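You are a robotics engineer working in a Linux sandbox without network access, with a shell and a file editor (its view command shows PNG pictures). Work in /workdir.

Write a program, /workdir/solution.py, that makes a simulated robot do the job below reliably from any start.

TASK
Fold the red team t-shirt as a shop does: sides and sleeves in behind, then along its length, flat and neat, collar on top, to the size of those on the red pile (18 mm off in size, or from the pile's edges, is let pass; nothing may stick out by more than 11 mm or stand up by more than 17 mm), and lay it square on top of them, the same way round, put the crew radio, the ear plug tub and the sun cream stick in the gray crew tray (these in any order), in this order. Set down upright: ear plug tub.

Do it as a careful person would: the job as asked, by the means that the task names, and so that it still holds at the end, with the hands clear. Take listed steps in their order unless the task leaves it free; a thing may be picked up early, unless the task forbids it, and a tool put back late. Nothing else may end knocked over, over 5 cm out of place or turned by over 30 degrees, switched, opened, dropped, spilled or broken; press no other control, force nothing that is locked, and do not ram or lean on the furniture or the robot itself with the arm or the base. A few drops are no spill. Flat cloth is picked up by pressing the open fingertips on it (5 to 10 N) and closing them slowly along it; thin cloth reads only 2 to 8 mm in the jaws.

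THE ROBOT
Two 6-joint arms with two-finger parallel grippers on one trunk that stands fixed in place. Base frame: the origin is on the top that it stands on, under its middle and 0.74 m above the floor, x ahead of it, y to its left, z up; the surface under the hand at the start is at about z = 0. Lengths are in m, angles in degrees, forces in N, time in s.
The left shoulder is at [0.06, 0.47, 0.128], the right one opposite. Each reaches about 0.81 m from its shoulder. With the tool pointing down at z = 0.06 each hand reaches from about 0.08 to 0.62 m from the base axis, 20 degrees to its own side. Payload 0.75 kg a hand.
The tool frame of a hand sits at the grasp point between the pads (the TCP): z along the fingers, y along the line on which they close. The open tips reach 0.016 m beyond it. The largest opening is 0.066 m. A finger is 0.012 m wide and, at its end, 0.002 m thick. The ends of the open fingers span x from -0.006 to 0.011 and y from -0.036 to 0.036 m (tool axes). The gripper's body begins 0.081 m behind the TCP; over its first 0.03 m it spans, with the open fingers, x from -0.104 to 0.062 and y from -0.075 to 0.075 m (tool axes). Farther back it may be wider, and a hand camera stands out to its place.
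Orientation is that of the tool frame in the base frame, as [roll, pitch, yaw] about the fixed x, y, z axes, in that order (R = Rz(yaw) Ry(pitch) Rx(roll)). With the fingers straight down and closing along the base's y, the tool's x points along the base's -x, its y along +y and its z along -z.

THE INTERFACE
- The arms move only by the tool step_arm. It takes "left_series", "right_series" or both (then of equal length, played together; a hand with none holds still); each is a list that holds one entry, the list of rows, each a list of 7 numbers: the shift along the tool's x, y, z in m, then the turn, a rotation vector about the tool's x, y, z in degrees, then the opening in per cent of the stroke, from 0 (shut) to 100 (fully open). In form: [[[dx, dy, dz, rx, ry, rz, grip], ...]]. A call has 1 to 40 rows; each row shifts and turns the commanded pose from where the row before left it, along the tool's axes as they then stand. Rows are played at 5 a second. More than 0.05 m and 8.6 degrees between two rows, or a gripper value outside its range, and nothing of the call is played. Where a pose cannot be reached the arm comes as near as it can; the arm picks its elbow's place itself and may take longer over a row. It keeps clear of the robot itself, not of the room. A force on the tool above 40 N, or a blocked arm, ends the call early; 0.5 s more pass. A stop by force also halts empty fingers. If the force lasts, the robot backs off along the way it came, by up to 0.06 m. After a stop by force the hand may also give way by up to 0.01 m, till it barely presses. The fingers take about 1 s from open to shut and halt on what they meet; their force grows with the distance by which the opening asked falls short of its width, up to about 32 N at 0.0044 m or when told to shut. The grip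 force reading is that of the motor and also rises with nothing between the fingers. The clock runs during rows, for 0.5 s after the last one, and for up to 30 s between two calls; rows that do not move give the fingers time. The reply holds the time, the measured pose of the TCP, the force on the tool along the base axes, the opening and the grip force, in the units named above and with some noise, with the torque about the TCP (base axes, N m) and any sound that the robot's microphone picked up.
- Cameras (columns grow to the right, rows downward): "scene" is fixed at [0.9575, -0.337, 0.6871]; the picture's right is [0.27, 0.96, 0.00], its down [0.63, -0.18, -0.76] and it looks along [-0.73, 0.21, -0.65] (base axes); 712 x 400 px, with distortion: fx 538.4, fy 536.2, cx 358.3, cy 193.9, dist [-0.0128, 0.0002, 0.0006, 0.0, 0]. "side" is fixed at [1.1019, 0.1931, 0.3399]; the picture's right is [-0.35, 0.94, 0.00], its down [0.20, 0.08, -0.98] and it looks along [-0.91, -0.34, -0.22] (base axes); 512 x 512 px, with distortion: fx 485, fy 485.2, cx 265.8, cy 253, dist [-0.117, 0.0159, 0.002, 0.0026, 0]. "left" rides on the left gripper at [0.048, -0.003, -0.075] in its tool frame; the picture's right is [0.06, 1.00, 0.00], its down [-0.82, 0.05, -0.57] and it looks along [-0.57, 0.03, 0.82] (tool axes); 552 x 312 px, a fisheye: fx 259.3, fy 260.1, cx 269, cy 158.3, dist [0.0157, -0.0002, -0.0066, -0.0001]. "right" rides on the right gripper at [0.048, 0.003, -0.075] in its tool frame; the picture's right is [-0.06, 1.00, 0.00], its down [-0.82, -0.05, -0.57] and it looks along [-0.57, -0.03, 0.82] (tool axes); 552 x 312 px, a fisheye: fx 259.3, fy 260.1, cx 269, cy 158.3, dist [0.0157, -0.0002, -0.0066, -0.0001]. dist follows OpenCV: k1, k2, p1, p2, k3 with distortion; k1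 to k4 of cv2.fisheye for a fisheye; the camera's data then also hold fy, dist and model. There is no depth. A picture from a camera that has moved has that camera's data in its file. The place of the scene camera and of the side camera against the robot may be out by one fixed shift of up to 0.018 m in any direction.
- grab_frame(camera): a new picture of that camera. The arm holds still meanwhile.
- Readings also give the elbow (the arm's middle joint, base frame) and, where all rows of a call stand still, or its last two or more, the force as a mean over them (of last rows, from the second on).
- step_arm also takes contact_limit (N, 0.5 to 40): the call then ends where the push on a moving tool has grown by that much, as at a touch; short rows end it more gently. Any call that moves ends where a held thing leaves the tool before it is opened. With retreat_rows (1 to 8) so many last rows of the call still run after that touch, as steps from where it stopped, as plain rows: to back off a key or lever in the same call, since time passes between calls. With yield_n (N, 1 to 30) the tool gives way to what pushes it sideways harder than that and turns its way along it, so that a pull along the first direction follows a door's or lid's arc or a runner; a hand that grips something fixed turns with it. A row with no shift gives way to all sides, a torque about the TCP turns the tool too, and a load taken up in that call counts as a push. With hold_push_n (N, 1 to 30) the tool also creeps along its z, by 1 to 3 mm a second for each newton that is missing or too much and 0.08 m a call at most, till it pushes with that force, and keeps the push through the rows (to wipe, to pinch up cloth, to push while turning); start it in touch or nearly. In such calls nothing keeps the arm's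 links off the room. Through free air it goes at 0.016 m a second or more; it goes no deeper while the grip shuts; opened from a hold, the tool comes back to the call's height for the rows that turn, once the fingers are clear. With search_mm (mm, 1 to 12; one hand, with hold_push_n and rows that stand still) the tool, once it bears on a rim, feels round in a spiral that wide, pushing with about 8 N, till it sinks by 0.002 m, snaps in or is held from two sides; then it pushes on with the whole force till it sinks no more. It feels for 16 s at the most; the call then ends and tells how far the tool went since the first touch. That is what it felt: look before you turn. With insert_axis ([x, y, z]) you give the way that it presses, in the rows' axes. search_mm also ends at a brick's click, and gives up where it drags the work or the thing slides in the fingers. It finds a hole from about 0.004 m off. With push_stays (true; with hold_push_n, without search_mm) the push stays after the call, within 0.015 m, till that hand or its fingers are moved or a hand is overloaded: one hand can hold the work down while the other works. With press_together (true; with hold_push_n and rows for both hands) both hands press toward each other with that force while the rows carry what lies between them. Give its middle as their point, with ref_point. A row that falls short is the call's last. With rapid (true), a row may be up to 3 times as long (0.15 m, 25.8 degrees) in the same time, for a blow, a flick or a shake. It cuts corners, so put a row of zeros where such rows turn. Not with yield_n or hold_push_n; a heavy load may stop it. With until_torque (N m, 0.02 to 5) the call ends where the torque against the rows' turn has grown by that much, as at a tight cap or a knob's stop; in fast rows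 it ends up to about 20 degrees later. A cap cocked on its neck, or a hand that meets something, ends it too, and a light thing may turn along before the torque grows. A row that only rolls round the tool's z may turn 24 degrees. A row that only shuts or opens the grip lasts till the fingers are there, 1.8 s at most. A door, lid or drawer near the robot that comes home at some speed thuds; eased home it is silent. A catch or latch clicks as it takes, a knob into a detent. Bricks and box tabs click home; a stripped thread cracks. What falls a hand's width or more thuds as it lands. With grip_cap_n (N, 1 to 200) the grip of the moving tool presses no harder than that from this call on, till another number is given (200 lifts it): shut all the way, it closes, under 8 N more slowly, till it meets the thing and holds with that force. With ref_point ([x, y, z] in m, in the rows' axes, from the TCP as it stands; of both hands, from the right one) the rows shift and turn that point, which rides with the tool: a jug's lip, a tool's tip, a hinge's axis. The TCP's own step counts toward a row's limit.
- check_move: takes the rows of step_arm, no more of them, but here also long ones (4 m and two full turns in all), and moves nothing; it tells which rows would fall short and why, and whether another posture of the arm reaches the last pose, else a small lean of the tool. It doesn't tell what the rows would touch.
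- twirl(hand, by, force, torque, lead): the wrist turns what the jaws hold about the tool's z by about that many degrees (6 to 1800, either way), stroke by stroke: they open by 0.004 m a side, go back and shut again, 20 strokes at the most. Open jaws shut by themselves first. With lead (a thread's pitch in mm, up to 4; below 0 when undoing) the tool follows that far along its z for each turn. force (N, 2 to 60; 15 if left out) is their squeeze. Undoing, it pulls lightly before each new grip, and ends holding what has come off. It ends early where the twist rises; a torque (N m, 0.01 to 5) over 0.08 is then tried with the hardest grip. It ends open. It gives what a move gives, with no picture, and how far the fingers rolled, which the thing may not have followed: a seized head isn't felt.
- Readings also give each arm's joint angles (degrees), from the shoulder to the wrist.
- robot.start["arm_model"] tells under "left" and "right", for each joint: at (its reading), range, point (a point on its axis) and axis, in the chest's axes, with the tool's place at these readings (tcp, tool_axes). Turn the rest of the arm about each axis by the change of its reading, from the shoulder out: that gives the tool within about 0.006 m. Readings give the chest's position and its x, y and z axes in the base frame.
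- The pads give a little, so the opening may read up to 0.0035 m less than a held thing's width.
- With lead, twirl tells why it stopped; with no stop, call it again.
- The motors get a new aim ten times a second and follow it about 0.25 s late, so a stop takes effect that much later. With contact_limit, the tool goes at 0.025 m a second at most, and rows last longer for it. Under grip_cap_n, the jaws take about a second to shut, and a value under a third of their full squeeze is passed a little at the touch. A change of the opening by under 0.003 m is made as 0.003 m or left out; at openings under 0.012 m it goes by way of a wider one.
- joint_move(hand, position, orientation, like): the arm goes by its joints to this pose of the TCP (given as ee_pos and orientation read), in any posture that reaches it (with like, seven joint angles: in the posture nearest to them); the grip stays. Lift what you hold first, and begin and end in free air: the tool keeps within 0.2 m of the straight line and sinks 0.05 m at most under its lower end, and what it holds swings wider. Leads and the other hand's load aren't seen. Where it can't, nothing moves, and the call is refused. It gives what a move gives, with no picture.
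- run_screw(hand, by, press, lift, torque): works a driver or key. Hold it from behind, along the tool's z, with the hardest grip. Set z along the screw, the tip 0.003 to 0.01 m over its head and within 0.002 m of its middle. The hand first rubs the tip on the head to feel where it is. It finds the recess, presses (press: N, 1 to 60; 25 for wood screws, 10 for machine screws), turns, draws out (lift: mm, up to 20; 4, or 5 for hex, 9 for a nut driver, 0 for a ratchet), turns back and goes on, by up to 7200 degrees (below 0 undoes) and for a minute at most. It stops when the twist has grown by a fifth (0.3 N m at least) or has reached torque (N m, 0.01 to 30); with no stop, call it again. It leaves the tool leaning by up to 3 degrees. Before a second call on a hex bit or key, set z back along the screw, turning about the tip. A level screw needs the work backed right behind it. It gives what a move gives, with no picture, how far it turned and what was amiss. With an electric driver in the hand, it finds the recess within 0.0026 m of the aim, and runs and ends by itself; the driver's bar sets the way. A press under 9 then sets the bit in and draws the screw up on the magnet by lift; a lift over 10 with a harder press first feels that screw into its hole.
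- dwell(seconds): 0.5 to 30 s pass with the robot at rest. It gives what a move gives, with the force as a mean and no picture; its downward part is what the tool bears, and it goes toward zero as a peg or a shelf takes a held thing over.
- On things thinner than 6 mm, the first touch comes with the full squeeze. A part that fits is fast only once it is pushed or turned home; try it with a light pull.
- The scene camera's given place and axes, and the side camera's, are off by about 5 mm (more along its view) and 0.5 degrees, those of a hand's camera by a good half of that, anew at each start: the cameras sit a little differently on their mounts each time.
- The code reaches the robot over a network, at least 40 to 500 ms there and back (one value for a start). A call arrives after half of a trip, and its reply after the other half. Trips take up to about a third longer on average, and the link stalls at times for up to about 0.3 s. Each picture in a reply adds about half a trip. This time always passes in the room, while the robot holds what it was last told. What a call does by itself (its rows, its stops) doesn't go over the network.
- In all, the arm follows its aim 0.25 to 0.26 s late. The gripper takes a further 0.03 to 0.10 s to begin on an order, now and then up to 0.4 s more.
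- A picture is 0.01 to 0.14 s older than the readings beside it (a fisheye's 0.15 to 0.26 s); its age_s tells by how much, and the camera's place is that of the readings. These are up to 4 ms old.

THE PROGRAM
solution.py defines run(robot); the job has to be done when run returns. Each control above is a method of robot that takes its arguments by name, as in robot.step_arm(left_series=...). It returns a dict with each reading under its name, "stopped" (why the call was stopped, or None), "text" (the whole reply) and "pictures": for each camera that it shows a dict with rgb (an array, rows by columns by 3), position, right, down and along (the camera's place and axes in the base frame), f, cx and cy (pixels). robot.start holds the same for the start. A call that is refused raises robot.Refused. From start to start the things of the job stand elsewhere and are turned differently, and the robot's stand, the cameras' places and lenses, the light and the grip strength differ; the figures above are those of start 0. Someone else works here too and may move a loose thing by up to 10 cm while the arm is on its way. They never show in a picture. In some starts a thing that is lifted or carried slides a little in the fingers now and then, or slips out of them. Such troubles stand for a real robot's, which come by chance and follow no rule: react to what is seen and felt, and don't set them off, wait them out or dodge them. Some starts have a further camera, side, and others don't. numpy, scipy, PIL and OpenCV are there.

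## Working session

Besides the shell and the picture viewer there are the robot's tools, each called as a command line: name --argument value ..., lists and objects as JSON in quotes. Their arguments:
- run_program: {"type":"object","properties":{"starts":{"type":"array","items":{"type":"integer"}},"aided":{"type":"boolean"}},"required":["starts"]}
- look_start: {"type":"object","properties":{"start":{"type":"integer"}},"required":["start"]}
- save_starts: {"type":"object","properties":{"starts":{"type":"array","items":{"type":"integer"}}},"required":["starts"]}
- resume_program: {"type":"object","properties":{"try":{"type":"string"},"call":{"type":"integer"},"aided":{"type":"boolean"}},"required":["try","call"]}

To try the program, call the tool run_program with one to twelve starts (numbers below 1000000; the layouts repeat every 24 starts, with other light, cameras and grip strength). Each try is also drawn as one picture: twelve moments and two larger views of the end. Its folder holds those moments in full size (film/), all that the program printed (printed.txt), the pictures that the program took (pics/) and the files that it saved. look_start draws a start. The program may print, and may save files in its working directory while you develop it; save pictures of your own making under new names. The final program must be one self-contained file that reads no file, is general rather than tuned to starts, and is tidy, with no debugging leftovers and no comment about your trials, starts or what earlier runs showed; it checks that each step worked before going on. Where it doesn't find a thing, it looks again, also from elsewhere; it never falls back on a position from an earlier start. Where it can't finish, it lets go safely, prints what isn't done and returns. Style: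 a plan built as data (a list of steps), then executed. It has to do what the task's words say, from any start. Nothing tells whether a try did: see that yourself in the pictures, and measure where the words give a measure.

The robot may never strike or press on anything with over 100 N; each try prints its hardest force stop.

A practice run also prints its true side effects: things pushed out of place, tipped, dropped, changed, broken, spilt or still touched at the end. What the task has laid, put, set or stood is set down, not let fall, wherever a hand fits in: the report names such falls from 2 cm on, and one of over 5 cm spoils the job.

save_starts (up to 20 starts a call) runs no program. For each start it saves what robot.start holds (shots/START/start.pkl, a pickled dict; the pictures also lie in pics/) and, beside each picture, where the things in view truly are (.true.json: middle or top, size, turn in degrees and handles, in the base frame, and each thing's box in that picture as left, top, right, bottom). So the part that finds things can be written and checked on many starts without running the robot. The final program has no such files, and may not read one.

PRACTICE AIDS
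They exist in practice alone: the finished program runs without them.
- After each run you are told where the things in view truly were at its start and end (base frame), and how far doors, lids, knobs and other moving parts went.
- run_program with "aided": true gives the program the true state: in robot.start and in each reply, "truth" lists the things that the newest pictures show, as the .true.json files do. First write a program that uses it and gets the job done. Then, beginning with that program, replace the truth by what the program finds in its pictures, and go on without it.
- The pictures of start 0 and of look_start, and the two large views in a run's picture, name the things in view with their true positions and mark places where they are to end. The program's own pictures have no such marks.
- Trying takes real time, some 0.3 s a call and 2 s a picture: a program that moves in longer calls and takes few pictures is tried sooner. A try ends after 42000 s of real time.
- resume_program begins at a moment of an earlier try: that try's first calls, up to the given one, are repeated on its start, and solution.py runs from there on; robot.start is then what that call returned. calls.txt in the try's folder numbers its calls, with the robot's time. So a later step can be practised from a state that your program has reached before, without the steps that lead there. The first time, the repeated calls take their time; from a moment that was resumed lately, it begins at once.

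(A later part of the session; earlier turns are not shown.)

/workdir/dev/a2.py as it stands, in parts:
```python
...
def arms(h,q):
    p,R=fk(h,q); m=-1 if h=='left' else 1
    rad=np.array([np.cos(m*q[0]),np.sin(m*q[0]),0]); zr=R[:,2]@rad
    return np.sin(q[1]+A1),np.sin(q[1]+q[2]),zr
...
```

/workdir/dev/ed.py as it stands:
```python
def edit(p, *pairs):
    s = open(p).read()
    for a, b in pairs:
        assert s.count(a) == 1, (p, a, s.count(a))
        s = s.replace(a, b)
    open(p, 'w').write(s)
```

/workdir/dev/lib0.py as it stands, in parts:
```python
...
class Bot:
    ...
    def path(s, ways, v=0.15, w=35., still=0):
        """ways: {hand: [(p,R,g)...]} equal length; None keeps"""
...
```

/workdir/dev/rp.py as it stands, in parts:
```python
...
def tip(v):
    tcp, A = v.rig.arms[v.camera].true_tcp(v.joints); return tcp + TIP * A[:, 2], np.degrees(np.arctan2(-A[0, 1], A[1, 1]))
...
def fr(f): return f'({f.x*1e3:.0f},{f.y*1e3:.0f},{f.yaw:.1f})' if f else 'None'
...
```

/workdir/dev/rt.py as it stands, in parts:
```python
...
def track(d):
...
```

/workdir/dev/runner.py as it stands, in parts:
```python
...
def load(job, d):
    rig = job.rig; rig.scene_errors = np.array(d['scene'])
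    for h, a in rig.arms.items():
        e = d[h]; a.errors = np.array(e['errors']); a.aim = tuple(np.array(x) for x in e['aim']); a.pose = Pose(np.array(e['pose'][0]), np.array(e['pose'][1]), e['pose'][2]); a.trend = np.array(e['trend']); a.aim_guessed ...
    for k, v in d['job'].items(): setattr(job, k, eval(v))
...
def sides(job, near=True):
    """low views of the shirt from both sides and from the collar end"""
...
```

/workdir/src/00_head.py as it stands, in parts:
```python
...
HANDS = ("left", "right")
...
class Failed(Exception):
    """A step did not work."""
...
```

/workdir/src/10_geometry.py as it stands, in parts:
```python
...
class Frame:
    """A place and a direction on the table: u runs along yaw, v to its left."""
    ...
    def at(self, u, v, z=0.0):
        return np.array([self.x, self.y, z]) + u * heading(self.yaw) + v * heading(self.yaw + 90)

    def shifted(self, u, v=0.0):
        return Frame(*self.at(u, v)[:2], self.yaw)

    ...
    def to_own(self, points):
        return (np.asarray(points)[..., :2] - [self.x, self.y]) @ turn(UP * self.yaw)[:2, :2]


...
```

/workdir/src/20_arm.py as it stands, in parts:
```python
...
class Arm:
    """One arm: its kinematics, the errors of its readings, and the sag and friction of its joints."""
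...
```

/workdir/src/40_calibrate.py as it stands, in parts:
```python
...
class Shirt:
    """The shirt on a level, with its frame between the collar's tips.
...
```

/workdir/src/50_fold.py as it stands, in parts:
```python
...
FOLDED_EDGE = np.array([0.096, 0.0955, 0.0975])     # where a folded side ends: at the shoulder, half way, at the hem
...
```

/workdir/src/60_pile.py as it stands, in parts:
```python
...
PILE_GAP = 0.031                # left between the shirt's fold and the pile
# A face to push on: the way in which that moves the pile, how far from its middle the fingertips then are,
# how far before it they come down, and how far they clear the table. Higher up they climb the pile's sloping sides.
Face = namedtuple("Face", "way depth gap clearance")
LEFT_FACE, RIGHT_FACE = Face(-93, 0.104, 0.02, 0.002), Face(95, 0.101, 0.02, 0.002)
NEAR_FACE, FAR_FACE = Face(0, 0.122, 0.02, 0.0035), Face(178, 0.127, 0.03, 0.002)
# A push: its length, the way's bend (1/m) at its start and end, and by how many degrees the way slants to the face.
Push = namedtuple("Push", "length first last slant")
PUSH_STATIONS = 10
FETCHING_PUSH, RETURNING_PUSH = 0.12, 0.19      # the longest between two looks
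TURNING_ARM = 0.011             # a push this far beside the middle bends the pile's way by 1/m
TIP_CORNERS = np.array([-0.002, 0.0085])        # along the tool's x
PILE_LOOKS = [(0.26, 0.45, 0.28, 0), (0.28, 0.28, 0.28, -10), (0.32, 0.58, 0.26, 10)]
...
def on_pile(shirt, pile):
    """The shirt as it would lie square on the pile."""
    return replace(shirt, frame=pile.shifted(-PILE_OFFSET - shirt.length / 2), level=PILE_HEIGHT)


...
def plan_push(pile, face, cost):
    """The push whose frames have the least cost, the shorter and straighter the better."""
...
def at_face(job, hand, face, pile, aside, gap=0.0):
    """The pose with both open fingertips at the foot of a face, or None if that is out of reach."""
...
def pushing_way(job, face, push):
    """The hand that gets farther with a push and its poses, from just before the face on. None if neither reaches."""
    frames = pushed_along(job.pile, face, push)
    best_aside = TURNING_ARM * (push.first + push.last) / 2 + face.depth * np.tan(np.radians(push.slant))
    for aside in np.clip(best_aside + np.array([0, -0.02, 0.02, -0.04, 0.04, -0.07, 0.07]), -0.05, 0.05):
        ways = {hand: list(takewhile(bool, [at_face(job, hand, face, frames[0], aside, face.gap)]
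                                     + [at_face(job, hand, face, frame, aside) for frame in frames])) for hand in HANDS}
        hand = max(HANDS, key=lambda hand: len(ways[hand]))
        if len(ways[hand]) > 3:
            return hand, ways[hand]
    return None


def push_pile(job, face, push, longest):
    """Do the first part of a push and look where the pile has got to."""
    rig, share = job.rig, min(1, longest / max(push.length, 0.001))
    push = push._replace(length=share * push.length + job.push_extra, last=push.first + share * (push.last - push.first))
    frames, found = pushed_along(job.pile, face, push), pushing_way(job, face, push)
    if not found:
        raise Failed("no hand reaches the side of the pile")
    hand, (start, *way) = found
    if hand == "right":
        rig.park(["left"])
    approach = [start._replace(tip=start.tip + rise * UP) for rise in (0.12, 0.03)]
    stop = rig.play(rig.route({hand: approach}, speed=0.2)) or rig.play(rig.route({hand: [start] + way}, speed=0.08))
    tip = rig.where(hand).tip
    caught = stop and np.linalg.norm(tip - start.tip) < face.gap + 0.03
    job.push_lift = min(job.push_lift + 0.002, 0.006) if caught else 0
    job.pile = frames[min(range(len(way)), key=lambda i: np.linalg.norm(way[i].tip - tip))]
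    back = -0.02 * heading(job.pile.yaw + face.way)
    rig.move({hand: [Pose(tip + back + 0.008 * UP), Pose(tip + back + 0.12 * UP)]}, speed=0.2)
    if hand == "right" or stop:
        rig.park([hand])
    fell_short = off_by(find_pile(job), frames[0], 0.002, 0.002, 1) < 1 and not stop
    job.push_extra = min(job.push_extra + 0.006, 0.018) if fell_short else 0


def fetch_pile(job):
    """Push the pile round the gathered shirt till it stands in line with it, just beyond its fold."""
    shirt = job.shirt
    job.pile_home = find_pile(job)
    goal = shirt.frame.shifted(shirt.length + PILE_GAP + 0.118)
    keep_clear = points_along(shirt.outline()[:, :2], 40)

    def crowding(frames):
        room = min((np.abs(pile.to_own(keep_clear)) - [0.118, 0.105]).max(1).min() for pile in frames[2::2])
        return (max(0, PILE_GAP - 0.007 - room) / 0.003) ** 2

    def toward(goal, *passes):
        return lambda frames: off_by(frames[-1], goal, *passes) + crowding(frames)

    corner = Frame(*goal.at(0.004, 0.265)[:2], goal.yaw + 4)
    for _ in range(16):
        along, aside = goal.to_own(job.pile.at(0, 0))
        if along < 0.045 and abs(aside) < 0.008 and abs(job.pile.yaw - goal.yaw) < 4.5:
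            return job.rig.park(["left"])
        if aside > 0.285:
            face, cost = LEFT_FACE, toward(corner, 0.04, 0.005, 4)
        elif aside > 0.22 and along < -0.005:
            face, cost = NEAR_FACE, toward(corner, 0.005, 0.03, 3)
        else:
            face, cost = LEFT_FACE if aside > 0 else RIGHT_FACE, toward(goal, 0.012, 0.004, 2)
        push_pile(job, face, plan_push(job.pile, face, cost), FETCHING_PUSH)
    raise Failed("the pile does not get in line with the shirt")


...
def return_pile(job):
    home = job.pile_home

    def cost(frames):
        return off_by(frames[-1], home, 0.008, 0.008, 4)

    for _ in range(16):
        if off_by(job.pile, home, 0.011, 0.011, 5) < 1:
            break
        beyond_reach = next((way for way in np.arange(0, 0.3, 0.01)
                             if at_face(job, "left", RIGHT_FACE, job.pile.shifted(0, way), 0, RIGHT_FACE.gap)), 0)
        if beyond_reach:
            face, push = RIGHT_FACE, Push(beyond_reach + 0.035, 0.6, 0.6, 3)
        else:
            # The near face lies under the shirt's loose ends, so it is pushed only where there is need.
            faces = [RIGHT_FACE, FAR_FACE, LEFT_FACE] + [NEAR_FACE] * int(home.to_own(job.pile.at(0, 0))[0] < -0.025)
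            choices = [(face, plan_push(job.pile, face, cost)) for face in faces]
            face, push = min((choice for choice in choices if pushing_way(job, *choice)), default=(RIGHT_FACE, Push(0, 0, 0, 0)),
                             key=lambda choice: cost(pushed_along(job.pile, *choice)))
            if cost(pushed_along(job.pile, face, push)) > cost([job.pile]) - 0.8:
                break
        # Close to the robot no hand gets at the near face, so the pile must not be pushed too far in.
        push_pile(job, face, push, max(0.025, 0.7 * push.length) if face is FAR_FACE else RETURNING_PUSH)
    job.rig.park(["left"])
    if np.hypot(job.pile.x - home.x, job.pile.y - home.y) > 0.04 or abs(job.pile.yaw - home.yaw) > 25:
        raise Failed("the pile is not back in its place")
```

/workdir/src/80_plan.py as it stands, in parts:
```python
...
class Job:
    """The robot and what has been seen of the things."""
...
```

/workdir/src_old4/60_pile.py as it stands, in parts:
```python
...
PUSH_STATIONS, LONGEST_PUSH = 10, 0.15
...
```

```bash
cd /workdir && export OMP_NUM_THREADS=1 && cat > dev/dz.py <<'E'
import sys; sys.path.insert(0,'/workdir/dev')
from rt import *
import pickle
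S,home,T=pickle.load(open('/tmp/t563.pkl','rb'))
def one(d):
    rig,views=load(d)
    job=Job(rig); job.shirt=on_pile(S,T[-1]); out=[]
    for x in (0.46,0.49,0.52):
        for yaw in (-8,0,8,16):
            row=[]
            for aside in (0,-0.05,-0.075):
                ys=np.arange(0.05,0.36,0.005)
                r=[y for y in ys if at_face(job,'right',RIGHT_FACE,Frame(x,y,yaw),aside)]
                l=[y for y in ys if at_face(job,'left',RIGHT_FACE,Frame(x,y,yaw),aside,0.02)]
                row.append((max(r,default=0.05)*1e3,min(l,default=0.36)*1e3))
            out.append(row)
    return out
if __name__=='__main__':
    R=np.array(Pool(4).map(one,sorted(glob.glob('/workdir/runs/140*'))[::3]))
    i=0
    for x in (0.46,0.49,0.52):
        for yaw in (-8,0,8,16):
            print(x,yaw,' | '.join(f'R<{R[:,i,k,0].mean():.0f} L>{R[:,i,k,1].mean():.0f} overlap {np.min(R[:,i,k,0]-R[:,i,k,1]):.0f}' for k in range(3))); i+=1
E
python3 dev/dz.py; python3 dev/rt.py 137 134 133 | cut -c1-130
```

```text
0.46 -8 R<245 L>189 overlap 50 | R<280 L>145 overlap 130 | R<294 L>127 overlap 160
0.46 0 R<210 L>209 overlap -5 | R<259 L>169 overlap 85 | R<280 L>151 overlap 120
0.46 8 R<160 L>226 overlap -70 | R<225 L>189 overlap 30 | R<254 L>175 overlap 75
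0.46 16 R<104 L>244 overlap -145 | R<181 L>210 overlap -30 | R<215 L>199 overlap 10
0.49 -8 R<215 L>219 overlap -10 | R<257 L>169 overlap 85 | R<275 L>149 overlap 120
0.49 0 R<175 L>239 overlap -70 | R<231 L>194 overlap 35 | R<255 L>174 overlap 75
0.49 8 R<120 L>264 overlap -150 | R<195 L>219 overlap -30 | R<225 L>200 overlap 20
0.49 16 R<52 L>284 overlap -235 | R<145 L>244 overlap -105 | R<185 L>226 overlap -45
0.52 -8 R<185 L>251 overlap -70 | R<232 L>194 overlap 35 | R<252 L>172 overlap 75
0.52 0 R<135 L>279 overlap -150 | R<201 L>224 overlap -25 | R<230 L>200 overlap 25
0.52 8 R<74 L>304 overlap -235 | R<160 L>249 overlap -95 | R<195 L>229 overlap -40
0.52 16 R<50 L>334 overlap -285 | R<100 L>279 overlap -185 | R<145 L>259 overlap -120
133 home (486,426,-3.7) n 4 err [-5, 1] -3 | 487,29,1 462,166,3 466,201,2 463,260,-2 482,427,-7
176 home (356,476,-20.6) n 6 err [4, 7] -1 | 475,26,-5 468,32,-5 462,193,0 460,219,-0 421,410,6 355,414,-6 362,481,-22
190 home (378,476,12.6) n 5 err [-4, 1] 2 | 476,49,2 447,160,8 439,192,12 425,253,9 385,442,13 374,477,15
517 home (485,427,-3.7) n 6 err [-6, 6] -3 | 485,39,2 465,157,2 462,181,-1 463,207,-3 479,402,-8 480,434,-7 479,433,-7
525 home (419,476,12.4) n 6 err [0, 8] -2 | 495,34,-3 478,168,-0 476,203,-1 474,265,-3 445,462,8 424,462,7 417,485,10
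527 home (427,521,14.9) n 6 err [-9, -2] 1 | 484,36,-1 466,164,6 464,177,8 461,197,8 456,258,-3 438,446,9 419,516,16
528 home (341,548,28.1) n 7 err [1, 4] 2 | 486,28,-2 475,27,-3 468,175,4 466,189,7 462,210,7 451,269,7 395,454,22 340,553,30
529 home (361,491,0.9) n 10 err [-1, -1] 4 | 505,45,3 485,100,4 478,134,4 472,173,4 468,206,5 458,269,5 403,456,12 392,507,6 369,5
536 home (356,476,-20.8) n 9 err [0, 3] 4 | 472,35,-1 448,187,4 445,215,5 399,401,6 396,482,-11 361,491,-10 356,469,-12 358,480,-1
541 home (483,428,-3.4) n 5 err [-12, 5] 0 | 496,64,6 475,120,8 466,165,10 460,194,9 455,264,-8 471,434,-3
542 home (363,424,17.2) n 8 err [0, 11] 0 | 503,-17,-2 478,149,2 475,173,-1 474,194,-3 478,223,-3 429,415,16 383,409,16 372,436,17
547 home (388,477,6.4) n 8 err [10, 4] 1 | 511,35,-2 498,133,0 494,170,1 492,196,1 497,284,-19 473,480,17 456,524,14 396,516,12 39
540 home (399,457,-1.9) n 6 err [5, 5] -2 | 474,43,-1 458,177,-0 457,201,-2 441,397,-2 434,468,1 406,473,-3 404,462,-4
541 home (483,428,-3.4) n 5 err [-45, 0] -3 | 485,51,2 464,159,9 458,187,12 455,211,7 443,258,12 438,430,-7
542 home (363,424,17.2) n 8 err [0, 2] 6 | 483,-16,-7 476,176,-0 475,202,-0 472,266,-1 406,455,25 376,436,23 358,431,24 361,426,23
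543 home (426,471,4.0) n 6 err [-11, 1] -1 | 478,41,0 471,42,-1 460,171,5 455,194,6 446,255,6 418,444,3 415,470,3
544 home (382,484,-17.4) n 9 err [-1, 0] 4 | 484,26,-3 469,160,2 465,197,4 456,263,4 423,451,-1 382,457,-4 384,492,-10 382,481,-12
545 home (350,507,18.8) n 7 err [-2, 6] 1 | 484,52,3 466,145,7 461,175,8 456,202,8 440,263,7 384,453,17 357,517,20 346,513,20
546 home (408,423,-13.4) n 6 err [8, 3] -0 | 493,-21,-3 471,173,1 473,206,-0 472,259,-5 454,434,-8 422,440,-10 417,425,-14
547 home (388,477,6.5) n 7 err [10, 7] -1 | 500,33,-1 484,152,0 482,195,-0 480,225,-1 445,422,8 422,500,8 398,499,8 397,485,6
548 home (330,537,23.5) n 8 err [-2, 2] -0 | 484,44,1 463,159,7 459,179,10 456,194,10 449,261,-6 412,455,18 353,559,26 324,546,25 
549 home (420,476,12.1) n 5 err [9, 3] -1 | 485,32,-3 472,165,1 469,204,2 464,262,-1 435,453,9 427,481,11
550 home (383,474,12.2) n 8 err [3, 6] -3 | 509,43,1 491,118,2 486,167,3 482,197,2 480,213,1 476,274,-4 427,464,13 391,459,12 384,
551 home (426,520,14.9) n 6 err [-6, 7] 1 | 489,27,0 468,155,6 465,175,8 462,191,9 456,260,-3 437,457,9 418,525,16
528 home (340,548,28.1) n 7 err [-15, 2] 3 | 486,35,-1 468,169,7 463,208,7 454,275,5 402,468,22 347,563,30 324,546,31 326,543,31
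529 home (361,491,0.9) n 6 err [-3, 9] -1 | 488,45,2 471,146,3 468,192,2 464,268,-4 422,463,10 364,460,4 359,500,-0
530 home (407,403,-0.7) n 5 err [2, 8] -2 | 480,-12,-4 467,182,-0 470,221,-2 438,413,0 411,417,-2 410,410,-3
531 home (414,474,-1.8) n 6 err [-3, -1] 2 | 487,41,-2 471,156,2 467,191,2 464,219,3 439,407,1 431,475,-1 411,473,0
532 home (397,490,-12.6) n 7 err [-1, 1] 5 | 486,46,1 467,157,7 459,192,11 455,209,8 447,252,9 419,432,-2 418,485,-6 396,490,-7
533 home (384,480,4.2) n 8 err [-3, -1] 7 | 487,26,-7 480,176,2 479,201,5 479,272,-7 445,459,17 401,456,13 392,483,10 380,483,11 3
534 home (323,494,27.3) n 9 err [-6, -2] 3 | 477,29,-4 461,181,2 461,203,3 455,250,3 394,436,25 340,514,32 313,494,35 319,488,33 3
535 home (372,476,20.3) n 7 err [5, 3] 2 | 505,34,-1 487,144,5 488,177,7 484,207,2 486,274,-12 441,459,25 394,446,23 375,481,23
536 home (356,475,-21.0) n 9 err [-2, 2] 5 | 491,19,-2 474,171,2 473,198,2 466,272,-0 419,460,8 356,461,-0 355,493,-6 354,473,-11 
537 home (365,529,-16.6) n 8 err [-2, 0] 5 | 487,37,-1 466,170,1 467,201,-1 466,216,-3 432,405,7 410,540,-7 379,546,-8 373,529,-12
538 home (402,476,17.3) n 5 err [1, 3] -1 | 481,34,-3 466,185,3 466,199,5 456,260,4 412,448,14 402,479,17
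539 home (423,495,5.3) n 6 err [-3, 3] -0 | 498,36,1 477,151,5 473,177,5 468,205,6 458,265,5 427,455,5 420,497,5
```

```bash
cd /workdir && export OMP_NUM_THREADS=1 && sed -n 1,40p dev/rp.py | cut -c1-220 && cat > dev/rs.py <<'E'
# rs.py N: return_pile on a noisy model of pushing
import sys; sys.path.insert(0,'/workdir/dev')
from rt import *
import pickle, os
import rp
G=return_pile.__globals__
def get(d):
    rig,S,home,T=track(d); return {h:a.errors for h,a in rig.arms.items()},astuple(home),astuple(T[0])
class R:
    def __init__(s,e):
        s.arms={h:Arm(h) for h in HANDS}
        for h in HANDS: s.arms[h].errors=e[h]
    def park(s,*a): pass
def sim(seed):
    r=np.random.default_rng(seed); e,_,t0=DATA[r.integers(len(DATA))]; home=DATA[r.integers(len(DATA))][1]
    job=Job(R(e)); job.pile=Frame(*(np.array(t0)+r.normal(0,[.006,.006,2]))); job.pile_home=Frame(*home); job.shirt=Shirt(job.pile,level=.04); log=[fr(job.pile)]
    def push_pile(job,face,push,longest):
        share=min(1,longest/max(push.length,.001))
        push=push._replace(length=share*push.length,last=push.first+share*(push.last-push.first))
        found=pushing_way(job,face,push)
        if not found: raise Failed('no hand')
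        hand,(start,*way)=found; p=job.pile; f=Frame(p.x,p.y,p.yaw+face.way); c=f.to_own(way[0].tip); yaw=f.yaw
        k=1+r.normal(0,.25); b=r.normal(0,.45)
        for a,z in zip(way,way[1:]):
            d=(z.tip-a.tip)[:2]; L=np.hypot(*d); sl=np.radians((np.degrees(np.arctan2(d[1],d[0]))-yaw+180)%360-180)
            yaw+=np.degrees(L*(np.clip(k*(-c[1]-face.depth*np.tan(np.clip(sl,-.12,.12)))/TURNING_ARM,-4.5,4.5)+b))
        m=Frame(*way[-1].tip[:2],yaw).at(*-c)
        job.pile=Frame(*(m[:2]+r.normal(0,.003,2)),yaw-face.way+r.normal(0,1)); log.append(f'{hand[0]}{face.way}/{-c[1]*1e3:.0f} {fr(job.pile)}')
    G['push_pile']=push_pile
    try: return_pile(job); res='ok'
    except Failed as x: res=str(x)
    return res,len(log)-1,np.hypot(job.pile.x-home[0],job.pile.y-home[1])*1e3,job.pile.yaw-home[2],fr(job.pile_home),log
if __name__=='__main__':
    if not os.path.exists('/workdir/dev/rs.pkl'):
        pickle.dump(Pool(4).map(get,[d for a in ('133','134','140') for d in sorted(glob.glob(f'/workdir/runs/{a}*'))]),open('/workdir/dev/rs.pkl','wb'))
    DATA=pickle.load(open('/workdir/dev/rs.pkl','rb'))
    O=Pool(4).map(sim,range(int(sys.argv[1])))
    from collections import Counter
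    print(Counter(o[0] for o in O),'pushes',np.percentile([o[1] for o in O],[50,90,100]),'err',np.percentile([o[2] for o in O if o[0]!='no hand'],[50,90,99,100]).round(),'yaw',np.percentile([abs(o[3]) for o in O if o[0]!='no hand'],[50,90,99,100]).round(),'near',sum(any(l[1:3]=='0/' for l in o[5]) for o in O))
    for o in [o for o in O if o[0]!='ok' or o[2]>30][:5]: print(o[0],round(o[2]),o[4],*o[5])
E
time python3 dev/rs.py 200
```

```text
# offline replay of an unaided run: load(d) -> rig, views (calibrated)
import glob, json, sys, os, pickle
sys.path.insert(0,'/workdir/dev')
exec(''.join(open(f).read() for f in sorted(glob.glob('/workdir/src/[0-9]*.py'))))
np.set_printoptions(linewidth=200, suppress=True, precision=3)
def mount(h):
    s = 1 if h == 'left' else -1
    r = unit(np.array([0.06*s, .9982, 0])); a = unit(np.array([-.5732, .0345*s, .8188])); a = unit(a - r*(a@r))
    return np.array([.0475, -.003*s, -.075]), np.column_stack([r, np.cross(a, r), a])
class FakeRig:
    def __init__(s):
        s.arms = {n: Arm(n) for n in HANDS}; s.scene_errors = np.zeros(6); s.reply = {}
        for a in s.arms.values(): a.pose = a.rest_pose
def load(d):
    rig = FakeRig(); views = []
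    for f in sorted(glob.glob(d + '/pics/*.png')):
        n, cam = os.path.basename(f)[:-4].split('_')
        if n == '000' or cam == 'side': continue
        p = json.load(open(f[:-4] + '.json')); p['rgb'] = cv2.imread(f)[:, :, ::-1].copy()
        if cam in HANDS:
            mp, mA = mount(cam); A = np.column_stack([p['right'], p['down'], p['along']]); U, _, Vt = np.linalg.svd(A); T = U @ Vt @ mA.T
            rig.reply = {cam + '_ee_pos': np.array(p['position']) - T @ mp, cam + '_orientation': Rotation.from_matrix(T).as_euler('xyz', degrees=True)}
        v = View(rig, cam, p); v.n = int(n); views.append(v)
    cf = d + '/cal.pkl'
    if os.path.exists(cf): rig.scene_errors, rig.arms['left'].errors, rig.arms['right'].errors, rig.open = pickle.load(open(cf, 'rb'))
    else:
        rough, _ = match_outline(views[:3], RED, Shirt(Frame(0, 0, 0)).own_outline(), range(-30, 31, 3))
        rig.open = astuple(calibrate(rig, views[:19], rough))
        pickle.dump((rig.scene_errors, rig.arms['left'].errors, rig.arms['right'].errors, rig.open), open(cf, 'wb'))
    return rig, views
def cam(v):
    p, A = v.place(); c = dict(v.picture); c['position'] = p; c['right'], c['down'], c['along'] = A.T; c['name'] = v.camera; return c
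def tip(v):
    tcp, A = v.rig.arms[v.camera].true_tcp(v.joints); return tcp + TIP * A[:, 2], np.degrees(np.arctan2(-A[0, 1], A[1, 1]))
def mm(x): return np.round(np.asarray(x, float) * 1e3).astype(int).tolist()
def fr(f): return f'({f.x*1e3:.0f},{f.y*1e3:.0f},{f.yaw:.1f})' if f else 'None'
def sh(s): return f'{fr(s.frame)} len {s.length*1e3:.0f} skew {s.skew*1e3:.0f} ' + ' '.join(f'{k}:{mm(v)}' for k, v in s.edges.items())
if __name__ == '__main__':
    rig, views = load(glob.glob('/workdir/runs/' + sys.argv[1] + '*')[0]); print(rig.open)
    for v in views[19:]:
Counter({'ok': 191, 'no hand': 5, 'the pile is not back in its place': 4}) pushes [ 7.   9.1 16. ] err [ 6. 12. 43. 78.] yaw [2. 4. 6. 8.] near 16
no hand 330 (388,477,6.5) (495,11,-2.9) r95/12 (443,151,23.1)
no hand 259 (363,424,17.2) (478,36,-3.9) r95/12 (423,172,26.0)
the pile is not back in its place 43 (423,495,5.3) (487,44,1.5) r95/12 (461,150,9.4) r95/-8 (460,173,8.0) r95/-28 (463,204,-0.5) l95/-8 (469,243,-4.0) l95/14 (399,402,28.1) l95/-50 (380,494,3.4)
the pile is not back in its place 78 (322,495,27.4) (489,25,-0.8) r95/12 (446,145,16.9) r95/-28 (442,166,13.6) r95/-28 (445,195,8.3) l95/-28 (441,239,0.6) l95/28 (336,358,59.6) l95/-50 (263,456,17.3) l95/32 (255,474,24.1) l-93/37 (252,467,26.1) l-93/10 (254,458,27.5)
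no hand 399 (367,528,-17.1) (491,-30,-1.5) r95/12 (414,132,32.6)
real	2m0.490s
user	3m49.411s
sys	0m3.587s
```

```bash
cd /workdir && export OMP_NUM_THREADS=1 && python3 - <<'E'
import sys; sys.path.insert(0,'dev')
from ed import edit
edit('src/60_pile.py',
("""# A face to push on: the way in which that moves the pile, how far from its middle the fingertips then are,
# how far before it they come down, and how far they clear the table. Higher up they climb the pile's sloping sides.
Face = namedtuple("Face", "way depth gap clearance")
LEFT_FACE, RIGHT_FACE = Face(-93, 0.104, 0.02, 0.002), Face(95, 0.101, 0.02, 0.002)
NEAR_FACE, FAR_FACE = Face(0, 0.122, 0.02, 0.0035), Face(178, 0.127, 0.03, 0.002)
""","""# A face to push on: the way in which that moves the pile, how far from its middle the fingertips then are,
# how far they may be to one side, how far before it they come down, and how far they clear the table.
# Higher up they climb the pile's sloping sides.
Face = namedtuple("Face", "way depth leeway gap clearance")
LEFT_FACE, RIGHT_FACE = Face(-93, 0.104, 0.05, 0.02, 0.002), Face(95, 0.101, 0.075, 0.02, 0.002)
NEAR_FACE, FAR_FACE = Face(0, 0.122, 0.05, 0.02, 0.0035), Face(178, 0.127, 0.05, 0.03, 0.002)
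"""),
("""FETCHING_PUSH, RETURNING_PUSH = 0.12, 0.19      # the longest between two looks
""","""LONGEST_PUSH = 0.12             # between two looks
HANDOVER_YAW = -2               # turned farther to the left, the pile leaves the right hand's reach before the left one's begins
"""),
("-0.07, 0.07]), -0.05, 0.05):","-0.07, 0.07]), -face.leeway, face.leeway):"),
("def push_pile(job, face, push, longest):","def push_pile(job, face, push, longest=LONGEST_PUSH):"),
("plan_push(job.pile, face, cost), FETCHING_PUSH)","plan_push(job.pile, face, cost))"),
("""            face, push = RIGHT_FACE, Push(beyond_reach + 0.035, 0.6, 0.6, 3)
""","""            length = min(beyond_reach + 0.035, LONGEST_PUSH)
            bend = np.clip(np.radians(HANDOVER_YAW - job.pile.yaw) / length, -4, 1)
            face, push = RIGHT_FACE, Push(length, bend, bend, 3)
"""),
("if face is FAR_FACE else RETURNING_PUSH)","if face is FAR_FACE else LONGEST_PUSH)"))
edit('dev/rs.py',("def push_pile(job,face,push,longest):","def push_pile(job,face,push,longest=.12):"))
E
time python3 dev/rs.py 200
```

```text
Counter({'ok': 199, 'the pile is not back in its place': 1}) pushes [ 7.  9. 14.] err [  6.  10.  20. 298.] yaw [ 2.  4.  6. 42.] near 3
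the pile is not back in its place 298 (350,507,18.8) (509,25,-1.3) r95/4 (514,141,-12.9) r95/16 (509,174,-7.8) r95/-5 (517,195,-10.1) r95/-24 (524,208,-11.7) l95/-54 (568,256,-33.6) l95/16 (603,371,-15.9) l95/-14 (647,481,-22.9)
real	1m1.612s
user	2m1.620s
sys	0m0.075s
```

```bash
cd /workdir && export OMP_NUM_THREADS=1 && python3 dev/fu.py 140; python3 dev/so.py 140
```

```text
140/552 lay w228 | L[117,117,110] R[113,111,109] w230 fit u[-133,118] v[-110,115] seen 0.92
140/553 lay w222 | L[113,111,105] R[109,102,101] w222 fit u[-137,122] v[-103,113] seen 0.92
140/554 lay w216 | L[105,105,99] R[111,109,100] w216 fit u[-134,120] v[-112,104] seen 0.94
140/555 lay w215 | L[104,104,99] R[110,104,96] w214 fit u[-135,121] v[-103,104] seen 0.84
140/556 lay w215 | L[109,105,98] R[108,104,95] w217 fit u[-134,115] v[-102,109] seen 0.95
140/557 lay w219 | L[105,105,96] R[115,112,105] w220 fit u[-134,118] v[-115,104] seen 0.94
140/558 lay w218 | L[106,106,97] R[114,108,101] w220 fit u[-133,119] v[-107,104] seen 0.84
140/559 lay w224 | L[114,111,99] R[112,110,100] w226 fit u[-132,121] v[-106,115] seen 0.88
140/560 lay w213 | L[106,106,97] R[108,104,104] w214 fit u[-135,107] v[-106,105] seen 0.92
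140/561 lay w220 | L[115,112,100] R[105,102,97] w220 fit u[-137,121] v[-99,116] seen 0.88
140/562 lay w227 | L[122,117,108] R[105,101,103] w227 fit u[-137,118] v[-100,122] seen 0.87
140/563 lay w225 | L[107,108,107] R[118,110,101] w226 fit u[-135,115] v[-107,108] seen 0.86
140/552 size 245x233 fill 0.91 beyond median edge: near,far,left,right [5, 3, 8, 7]
140/553 size 249x225 fill 0.90 beyond median edge: near,far,left,right [8, 6, 7, 11]
140/554 size 253x212 fill 0.91 beyond median edge: near,far,left,right [10, 2, 2, 7]
140/555 size 250x214 fill 0.89 beyond median edge: near,far,left,right [8, 3, 10, 10]
140/556 size 254x216 fill 0.89 beyond median edge: near,far,left,right [7, 6, 8, 9]
140/557 size 250x211 fill 0.92 beyond median edge: near,far,left,right [8, 2, 5, 5]
140/558 size 248x211 fill 0.91 beyond median edge: near,far,left,right [5, 1, 4, 6]
140/559 size 249x225 fill 0.87 beyond median edge: near,far,left,right [7, 1, 10, 13]
140/560 size 252x209 fill 0.90 beyond median edge: near,far,left,right [13, 2, 7, 5]
140/561 size 250x216 fill 0.89 beyond median edge: near,far,left,right [6, 2, 8, 10]
140/562 size 251x222 fill 0.89 beyond median edge: near,far,left,right [10, 3, 6, 10]
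140/563 size 251x226 fill 0.88 beyond median edge: near,far,left,right [7, 6, 7, 5]
```

View /workdir/view/a.png

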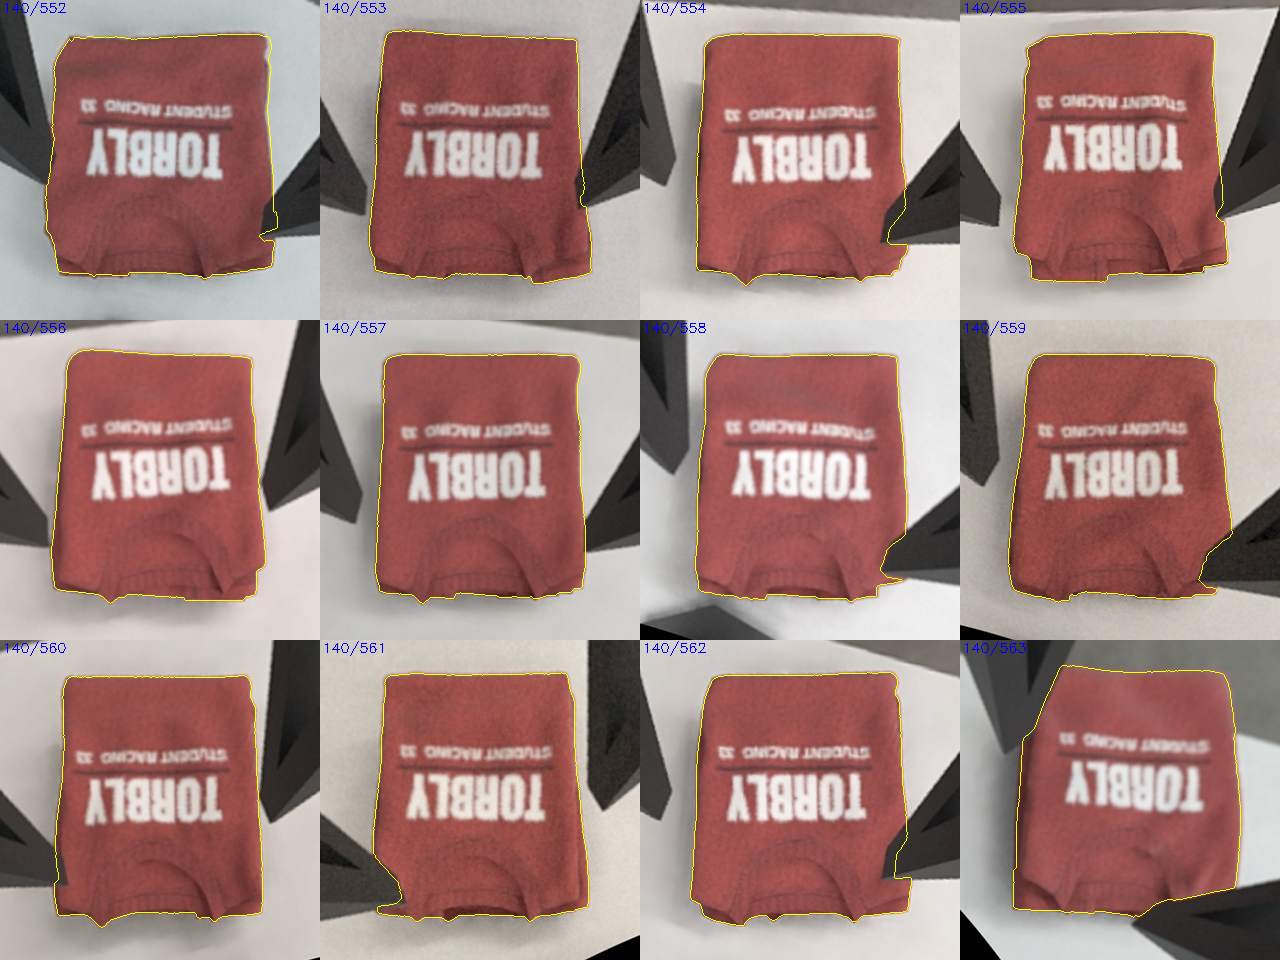

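```bash
cd /workdir && export OMP_NUM_THREADS=1 && python3 - <<'E'
import sys; sys.path.insert(0,'dev')
from ed import edit
edit('src/60_pile.py',
("""TIP_CORNERS =""","""STRAY_TURN = np.radians(8)      # a push that has to be made beside its best place ends when it has turned the pile this much
TIP_CORNERS ="""),
("""        ways = {hand: list(takewhile(bool, [at_face(job, hand, face, frames[0], aside, face.gap)]
                                     + [at_face(job, hand, face, frame, aside) for frame in frames])) for hand in HANDS}
""","""        stray = np.linspace(0, push.length, len(frames)) * abs(aside - best_aside) / TURNING_ARM
        stations = frames[:max(3, np.sum(stray <= STRAY_TURN))]
        ways = {hand: list(takewhile(bool, [at_face(job, hand, face, frames[0], aside, face.gap)]
                                     + [at_face(job, hand, face, frame, aside) for frame in stations])) for hand in HANDS}
"""))
E
time python3 dev/rs.py 400
cat > dev/fsim.py <<'E'
# how often the fetch needs a place beside the best one
import sys; sys.path.insert(0,'/workdir/dev')
from rs import *
DATA=pickle.load(open('/workdir/dev/rs.pkl','rb'))
def sim(a):
    seed,st=a; G['STRAY_TURN']=st
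    r=np.random.default_rng(seed); e,home,t0=DATA[seed%len(DATA)]
    job=Job(R(e)); job.pile=Frame(*home); g=Frame(*t0)
    job.shirt=Shirt(g.shifted(-.25-PILE_GAP-.118),.25,{1:FOLDED_EDGE,-1:FOLDED_EDGE}); log=[fr(job.pile)]; dev=[]
    def push_pile(job,face,push,longest=.12):
        share=min(1,longest/max(push.length,.001))
        push=push._replace(length=share*push.length,last=push.first+share*(push.last-push.first))
        found=pushing_way(job,face,push)
        if not found: raise Failed('no hand')
        hand,(start,*way)=found; p=job.pile; f=Frame(p.x,p.y,p.yaw+face.way); c=f.to_own(way[0].tip); yaw=f.yaw
        k=1+r.normal(0,.2); b=r.normal(0,.3)
        dev.append(abs(-c[1]-(TURNING_ARM * (push.first + push.last) / 2 + face.depth * np.tan(np.radians(push.slant)))))
        for a,z in zip(way,way[1:]):
            d=(z.tip-a.tip)[:2]; L=np.hypot(*d); sl=np.radians((np.degrees(np.arctan2(d[1],d[0]))-yaw+180)%360-180)
            yaw+=np.degrees(L*(np.clip(k*(-c[1]-face.depth*np.tan(np.clip(sl,-.12,.12)))/TURNING_ARM,-4.5,4.5)+b))
        m=Frame(*way[-1].tip[:2],yaw).at(*-c)
        job.pile=Frame(*(m[:2]+r.normal(0,.002,2)),yaw-face.way+r.normal(0,.7)); log.append(f'{hand[0]}{face.way}/{-c[1]*1e3:.0f} {fr(job.pile)}')
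    G['push_pile']=push_pile; G['find_pile']=lambda job: job.pile
    try: fetch_pile(job); res='ok'
    except Failed as x: res=str(x)
    return res,len(log)-1,sum(d>.01 for d in dev),log
if __name__=='__main__':
    from collections import Counter
    for st in (9,np.radians(8)):
        O=Pool(4).map(sim,[(s,st) for s in range(72)])
        print(st,Counter(o[0] for o in O),np.percentile([o[1] for o in O],[50,90,100]),Counter(o[2] for o in O))
        for o in [o for o in O if o[0]!='ok'][:3]: print(o[0],*o[3])
E
time python3 dev/fsim.py
```

```text
Counter({'ok': 395, 'the pile is not back in its place': 5}) pushes [ 7. 10. 16.] err [  6.  13. 222. 307.] yaw [ 2.  4.  7. 35.] near 8
the pile is not back in its place 278 (384,480,4.2) (520,33,1.4) r95/-0 (524,153,-12.7) r95/16 (526,181,-10.8) r95/-24 (532,203,-13.5) l95/-54 (539,218,-16.8) l95/-24 (554,249,-19.8) l95/-17 (566,273,-19.2) l95/-16 (572,292,-18.8) l95/-15 (580,309,-18.0) l95/-14 (597,329,-18.7) l95/-14 (611,349,-19.5) l95/-14 (622,366,-18.5) l95/-14 (634,387,-19.2) l95/-14 (643,402,-19.7) l95/-14 (656,422,-20.7)
the pile is not back in its place 307 (350,507,18.8) (509,25,-1.3) r95/4 (514,141,-12.9) r95/16 (509,174,-7.8) r95/-5 (517,195,-10.1) r95/-24 (524,208,-11.7) l95/-54 (536,220,-14.9) l95/-24 (552,249,-19.2) l95/-16 (568,271,-19.5) l95/-15 (584,293,-18.0) l95/-4 (596,336,-17.7) l95/-14 (606,354,-17.4) l95/-14 (613,377,-18.5) l95/-14 (624,396,-18.0) l95/-14 (632,417,-16.5) l95/-14 (650,438,-16.3)
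ok 34 (388,477,6.5) (506,33,-3.4) r95/8 (485,151,3.3) r95/-3 (479,175,0.7) r95/-1 (480,193,0.4) r95/-21 (485,214,-3.0) l95/-10 (491,261,-7.5) l95/23 (471,328,9.6) l95/24 (382,397,42.1) l95/-56 (347,475,17.8) l-93/-31 (350,459,13.1) l95/-56 (354,474,9.7)
the pile is not back in its place 229 (388,477,6.5) (523,35,0.6) r95/1 (517,154,-8.5) r95/-4 (516,182,-10.9) r95/-24 (526,215,-14.3) l95/-24 (540,238,-17.1) l95/-19 (556,257,-19.5) l95/-16 (564,279,-18.3) l95/-15 (577,301,-20.5) l95/16 (587,335,-15.3) l95/-14 (594,353,-15.6) l95/16 (596,394,-9.4) l95/16 (597,430,-3.1) l95/-14 (603,448,-5.5) l95/16 (603,485,-1.5) l-93/18 (607,467,-1.9) l95/-14 (611,485,-1.8) l-93/16 (616,463,-2.7)
the pile is not back in its place 300 (367,528,-17.1) (513,36,-1.5) r95/4 (503,156,-4.4) r95/-11 (517,196,-7.4) l95/-54 (528,203,-11.0) l95/-54 (537,212,-14.6) l95/-54 (546,224,-18.8) l95/-24 (562,250,-23.2) l95/-19 (571,267,-23.4) l95/-18 (584,288,-25.8) l95/14 (591,325,-19.0) l95/13 (600,364,-14.2) l95/-17 (614,384,-15.6) l95/-15 (631,406,-18.4) l95/-14 (641,428,-18.9) l95/-14 (655,445,-18.4)
9 Counter({'ok': 72}) [6. 7. 7.] Counter({np.int64(0): 72})
0.13962634015954636 Counter({'ok': 72}) [6. 7. 7.] Counter({np.int64(0): 72})
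real	2m19.661s
user	4m34.417s
sys	0m0.099s

real	0m34.126s
user	1m6.484s
sys	0m0.145s
```

```bash
cd /workdir && export OMP_NUM_THREADS=1 && nproc && cat > dev/hs.py <<'E'
# handover alone on the noisy model: policy parameters
import sys; sys.path.insert(0,'/workdir/dev')
from rs import *
DATA=pickle.load(open('/workdir/dev/rs.pkl','rb'))
def sim(a):
    seed,Y,SL=a
    r=np.random.default_rng(seed); e,_,t0=DATA[seed%len(DATA)]
    job=Job(R(e)); job.pile=Frame(r.uniform(.48,.53),r.uniform(0,.06),r.normal(0,4)); job.shirt=Shirt(job.pile,level=.04); log=[fr(job.pile)]; mx=0
    for n in range(10):
        br=next((w for w in np.arange(0,.3,.01) if at_face(job,"left",RIGHT_FACE,job.pile.shifted(0,w),0,RIGHT_FACE.gap)),-1)
        if br==0: return 'ok',n,job.pile.x*1e3,job.pile.yaw,log
        if br<0: return 'lost',n,job.pile.x*1e3,job.pile.yaw,log
        length=min(br+.035,.12); bend=np.clip(np.radians(Y-job.pile.yaw)/length,-4,1.5); face,push=RIGHT_FACE,Push(length,bend,bend,SL)
        found=pushing_way(job,face,push)
        if not found: return 'no hand',n,job.pile.x*1e3,job.pile.yaw,log
        hand,(start,*way)=found; p=job.pile; f=Frame(p.x,p.y,p.yaw+face.way); c=f.to_own(way[0].tip); yaw=f.yaw
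        k=1+r.normal(0,.15); b=r.normal(0,.25)
        for a,z in zip(way,way[1:]):
            d=(z.tip-a.tip)[:2]; L=np.hypot(*d); sl=np.radians((np.degrees(np.arctan2(d[1],d[0]))-yaw+180)%360-180)
            yaw+=np.degrees(L*(np.clip(k*(-c[1]-face.depth*np.tan(np.clip(sl,-.17,.17)))/TURNING_ARM,-4.5,4.5)+b))
        m=Frame(*way[-1].tip[:2],yaw).at(*-c)
        job.pile=Frame(*(m[:2]+r.normal(0,.002,2)),yaw-face.way+r.normal(0,.7)); log.append(f'{hand[0]}/{-c[1]*1e3:.0f} {fr(job.pile)}')
    return 'long',10,job.pile.x*1e3,job.pile.yaw,log
if __name__=='__main__':
    from collections import Counter
    P=Pool(2)
    for Y,SL in eval(sys.argv[1]):
        O=P.map(sim,[(s,Y,SL) for s in range(int(sys.argv[2]))])
        print(Y,SL,dict(Counter(o[0] for o in O)),'n',np.percentile([o[1] for o in O],[50,90,100]),'x',np.percentile([o[2] for o in O],[50,90,100]).round(),'yaw',np.percentile([o[3] for o in O],[0,10,50,90]).round(),flush=True)
        if len(sys.argv)>3:
            for o in [o for o in O if o[0]!='ok'][:3]: print(o[0],*o[4])
E
time python3 dev/hs.py '[(y,s) for s in (3,7) for y in (-2,1,4,7)]' 100
```

```text
1
-2 3 {'ok': 98, 'lost': 2} n [4.  6.1 7. ] x [510. 559. 611.] yaw [-31. -19. -10.  -4.]
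1 3 {'ok': 99, 'lost': 1} n [4. 7. 9.] x [503. 561. 603.] yaw [-33. -19.  -8.  -2.]
4 3 {'ok': 97, 'lost': 2, 'no hand': 1} n [4. 7. 9.] x [494. 556. 606.] yaw [-29. -20.  -7.   0.]
7 3 {'ok': 95, 'lost': 3, 'no hand': 2} n [5.  7.1 9. ] x [496. 564. 604.] yaw [-30. -19.  -7.   2.]
-2 7 {'ok': 99, 'lost': 1} n [3. 5. 7.] x [485. 523. 556.] yaw [-24. -15.  -8.  -1.]
1 7 {'ok': 99, 'lost': 1} n [3. 6. 8.] x [479. 528. 559.] yaw [-23. -14.  -6.   0.]
4 7 {'ok': 99, 'lost': 1} n [4. 7. 8.] x [471. 532. 569.] yaw [-25. -14.  -4.   3.]
7 7 {'ok': 99, 'lost': 1} n [4. 7. 9.] x [472. 546. 592.] yaw [-30. -18.  -3.   5.]
real	1m9.276s
user	2m9.425s
sys	0m0.104s
```

```bash
cd /workdir && export OMP_NUM_THREADS=1 && sed -i 's/np.clip(sl,-.17,.17)/np.clip(sl,-.3,.3)/' dev/hs.py && time python3 dev/hs.py '[(y,s) for s in (7,10,14) for y in (-3,0)]' 150 v | cut -c1-330; cat dev/b.sh; cat dev/x_t2.py; sed -n 120,150p runs/140_start559/calls.txt | tr '\n' ' '
```

```text
-3 7 {'ok': 148, 'lost': 2} n [4. 6. 7.] x [495. 538. 573.] yaw [-29. -18. -10.  -3.]
lost (524,17,-6.6)
lost (524,9,-5.4)
0 7 {'ok': 148, 'lost': 2} n [3. 6. 7.] x [485. 530. 566.] yaw [-26. -17.  -7.  -2.]
lost (524,17,-6.6)
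lost (524,9,-5.4)
-3 10 {'ok': 148, 'lost': 2} n [3. 5. 6.] x [480. 516. 546.] yaw [-24. -14.  -8.  -2.]
lost (524,17,-6.6)
lost (524,9,-5.4)
0 10 {'ok': 148, 'lost': 2} n [3. 5. 6.] x [472. 511. 542.] yaw [-23. -13.  -6.  -0.]
lost (524,17,-6.6)
lost (524,9,-5.4)
-3 14 {'ok': 148, 'lost': 2} n [3. 4. 5.] x [459. 489. 524.] yaw [-16. -10.  -6.  -0.]
lost (524,17,-6.6)
lost (524,9,-5.4)
0 14 {'ok': 148, 'lost': 2} n [3. 4. 5.] x [451. 489. 524.] yaw [-15.  -9.  -5.   1.]
lost (524,17,-6.6)
lost (524,9,-5.4)
#!/bin/bash
# b.sh 'settings' [checkpoint.json] [extra.py]
cd /workdir
cat src/[0-9]*.py dev/runner.py > solution.py
if [ -n "$2" ]; then echo "CK = json.loads(r'''$(cat $2)''')" >> solution.py; python3 -c "import json;print('resume at call',json.load(open('$2'))['call'])"; fi
echo "$1" >> solution.py
if [ -n "$3" ]; then cat $3 >> solution.py; fi
python3 -m py_compile solution.py; date
ST=json.loads(r"""{"291": {"cal": [[0.006335912793878186, 0.01067752373054728, -0.0002549313127939777, 0.35862019802602463, 0.15424464379117905, 0.13887386967586898], [0.9104003321879409, -0.40738955838685614, 0.44948189648195996, -2.750286032748961, -1.498214543235933, -0.4036260753039392, -0.00017655057373169774, 0.0028006379221831882, -6.678110984074061e-05, 0.0018911536010790242, 0.0009582317483909107, -0.0053652080876866026, -0.2326964616978076, -0.48674353234823303, -0.022330503911375768], [-1.0074522013194385, -0.020327969137274332, -0.3458615627850061, 3.6264103784565416, -1.2571237998434817, -1.6022371211042366, -0.0008608282348885098, -0.0031137426158585777, 0.0004329299516238254, 0.0004602889798040409, -0.00029041027096149907, -0.0011334531000721847, 0.13391759714413756, 0.21106972673438887, -0.00303369621579305]], "tray": [0.3399169845092964, -0.2981690128633875, 0.004685909334437244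], "places": {"sun cream stick": [0.29227012931533713, -0.34504394642982955, 0], "ear plug tub": [0.37889597024309823, -0.3420404286845413, 0], "crew radio": [0.5189106383622414, -0.22082466232638237, 175.1134320786516]}}, "299": {"cal": [[0.004721911937167111, 0.010768116894955278, 0.004546457972148435, -0.050586836551390464, -0.40942222799112094, 0.023697598024164157], [-0.42359137161750726, -0.5037430464936778, 0.8957674614012889, 0.2597292982745337, -1.546966104441086, -1.8509018907514276, 0.0034510099569281956, -0.0015608383596527494, -2.475616564819629e-06, -0.0010875314464443007, 0.0001157588977996747, 0.00010560679587341884, -0.37715151280865133, -0.0692820052621012, -0.011285970344322155], [0.5876828874715134, 0.1179847815245078, -0.32610899611351774, -2.7228615820057143, -0.8380337962937116, -3.7987208269198196, -0.004276617640429561, 0.0012500928445244805, -0.0012474367038224179, -0.0003887683852581533, -0.001122921906275796, 0.0016808365287934708, -0.3020383534889561, -0.0051768180066323844, -0.0008822689976241562]], "tray": [0.3356562176437163, -0.30117159780083863, -0.20429767825803175], "places": {"sun cream stick": [0.28983722433648434, -0.3468163374958842, 0], "ear plug tub": [0.5307619513913462, -0.28947331665231957, 0], "crew radio": [0.5406368322778194, -0.22092181102886158, 2.6688023938340706]}}}""")

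run0 = run
def run(robot):
    if robot.start["time_s"] < 1: return run0(robot)
    _wrap(); g = globals()
    st = '291' if 410 < robot.start['time_s'] < 430 else '299'; S = ST[st]
    rig = Rig(Counted(robot, 0)); job = Job(rig); rig.scene_errors = np.array(S['cal'][0])
    for h, e in zip(HANDS, S['cal'][1:]):
        a = rig.arms[h]; a.errors = np.array(e); rig.resume_from_reading(a)
    a = rig.arms['right']; job.tray = Frame(*S['tray'])
    job.places = {t.name: Place(Frame(*S['places'][t.name]), t.shapes[0]) for t in THINGS}
    def tr(tag):
        rig.look('scene'); P('  ##', tag, [(t['name'][-5:], mm(t['centre']), t['yaw'], t.get('tilt')) for t in rig.robot.merged.values() if any(k in t['name'] for k in ('stick', 'tub', 'radio'))])
    r0, c0 = g['raise_hand'], g['check_hold']
    def r(rig, hand): r0(rig, hand); tr('raised')
    def c(job, thing): rig.look('right'); tr('hold'); c0(job, thing)
    g['raise_hand'], g['check_hold'] = r, c
    try:
        try:
            if st == '291' and robot.start['time_s'] < 416:
                move_thing(job, RADIO, job.tray.shifted(*RADIO.slot), TRAY_FLOOR)
            elif st == '299' and robot.start['time_s'] < 400:
                a.pose = a.pose._replace(opening=0); t0, l0 = g['take'], g['lift']; g['take'] = g['lift'] = lambda *a: None
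                try: move_thing(job, TUB, job.tray.shifted(*TUB.slot), TRAY_FLOOR)
                finally: g['take'], g['lift'] = t0, l0
            elif st == '299':
                job.places[TUB.name] = Place(BARE_SPOT, TUB.shapes[1])
        except Failed as e: P('trouble', e)
        raise_hand(rig, 'right'); rig.jump('right', a.rest_pose)
        P('== TUB'); put_in_tray(job, TUB); P('== RADIO'); put_in_tray(job, RADIO); P('== CHECK'); check_tray(job); tr('end')
    except Failed as e: P('Not done', e)
    pickle.dump(VIEWS, open('v.pkl', 'wb'))
120 236.2 s step_arm 121 239.8 s step_arm 122 241.4 s step_arm 123 244.3 s step_arm 124 244.6 s grab_frame 125 247.6 s step_arm 126 251.2 s step_arm 127 252.8 s step_arm 128 255.6 s step_arm 129 255.9 s grab_frame 130 258.3 s step_arm 131 262.4 s step_arm 132 262.6 s grab_frame 133 263.1 s grab_frame 134 263.6 s grab_frame 135 265.6 s step_arm 136 268.9 s step_arm 137 271.8 s step_arm 138 275.0 s step_arm 139 275.3 s grab_frame 140 275.8 s grab_frame 141 277.5 s step_arm 142 280.2 s step_arm 143 283.9 s step_arm 144 284.9 s joint_move 145 286.0 s joint_move 146 288.8 s step_arm 147 289.1 s grab_frame 148 289.6 s grab_frame 149 292.1 s step_arm 150 296.2 s step_arm 
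real	0m48.813s
user	1m29.845s
sys	0m0.080s
```

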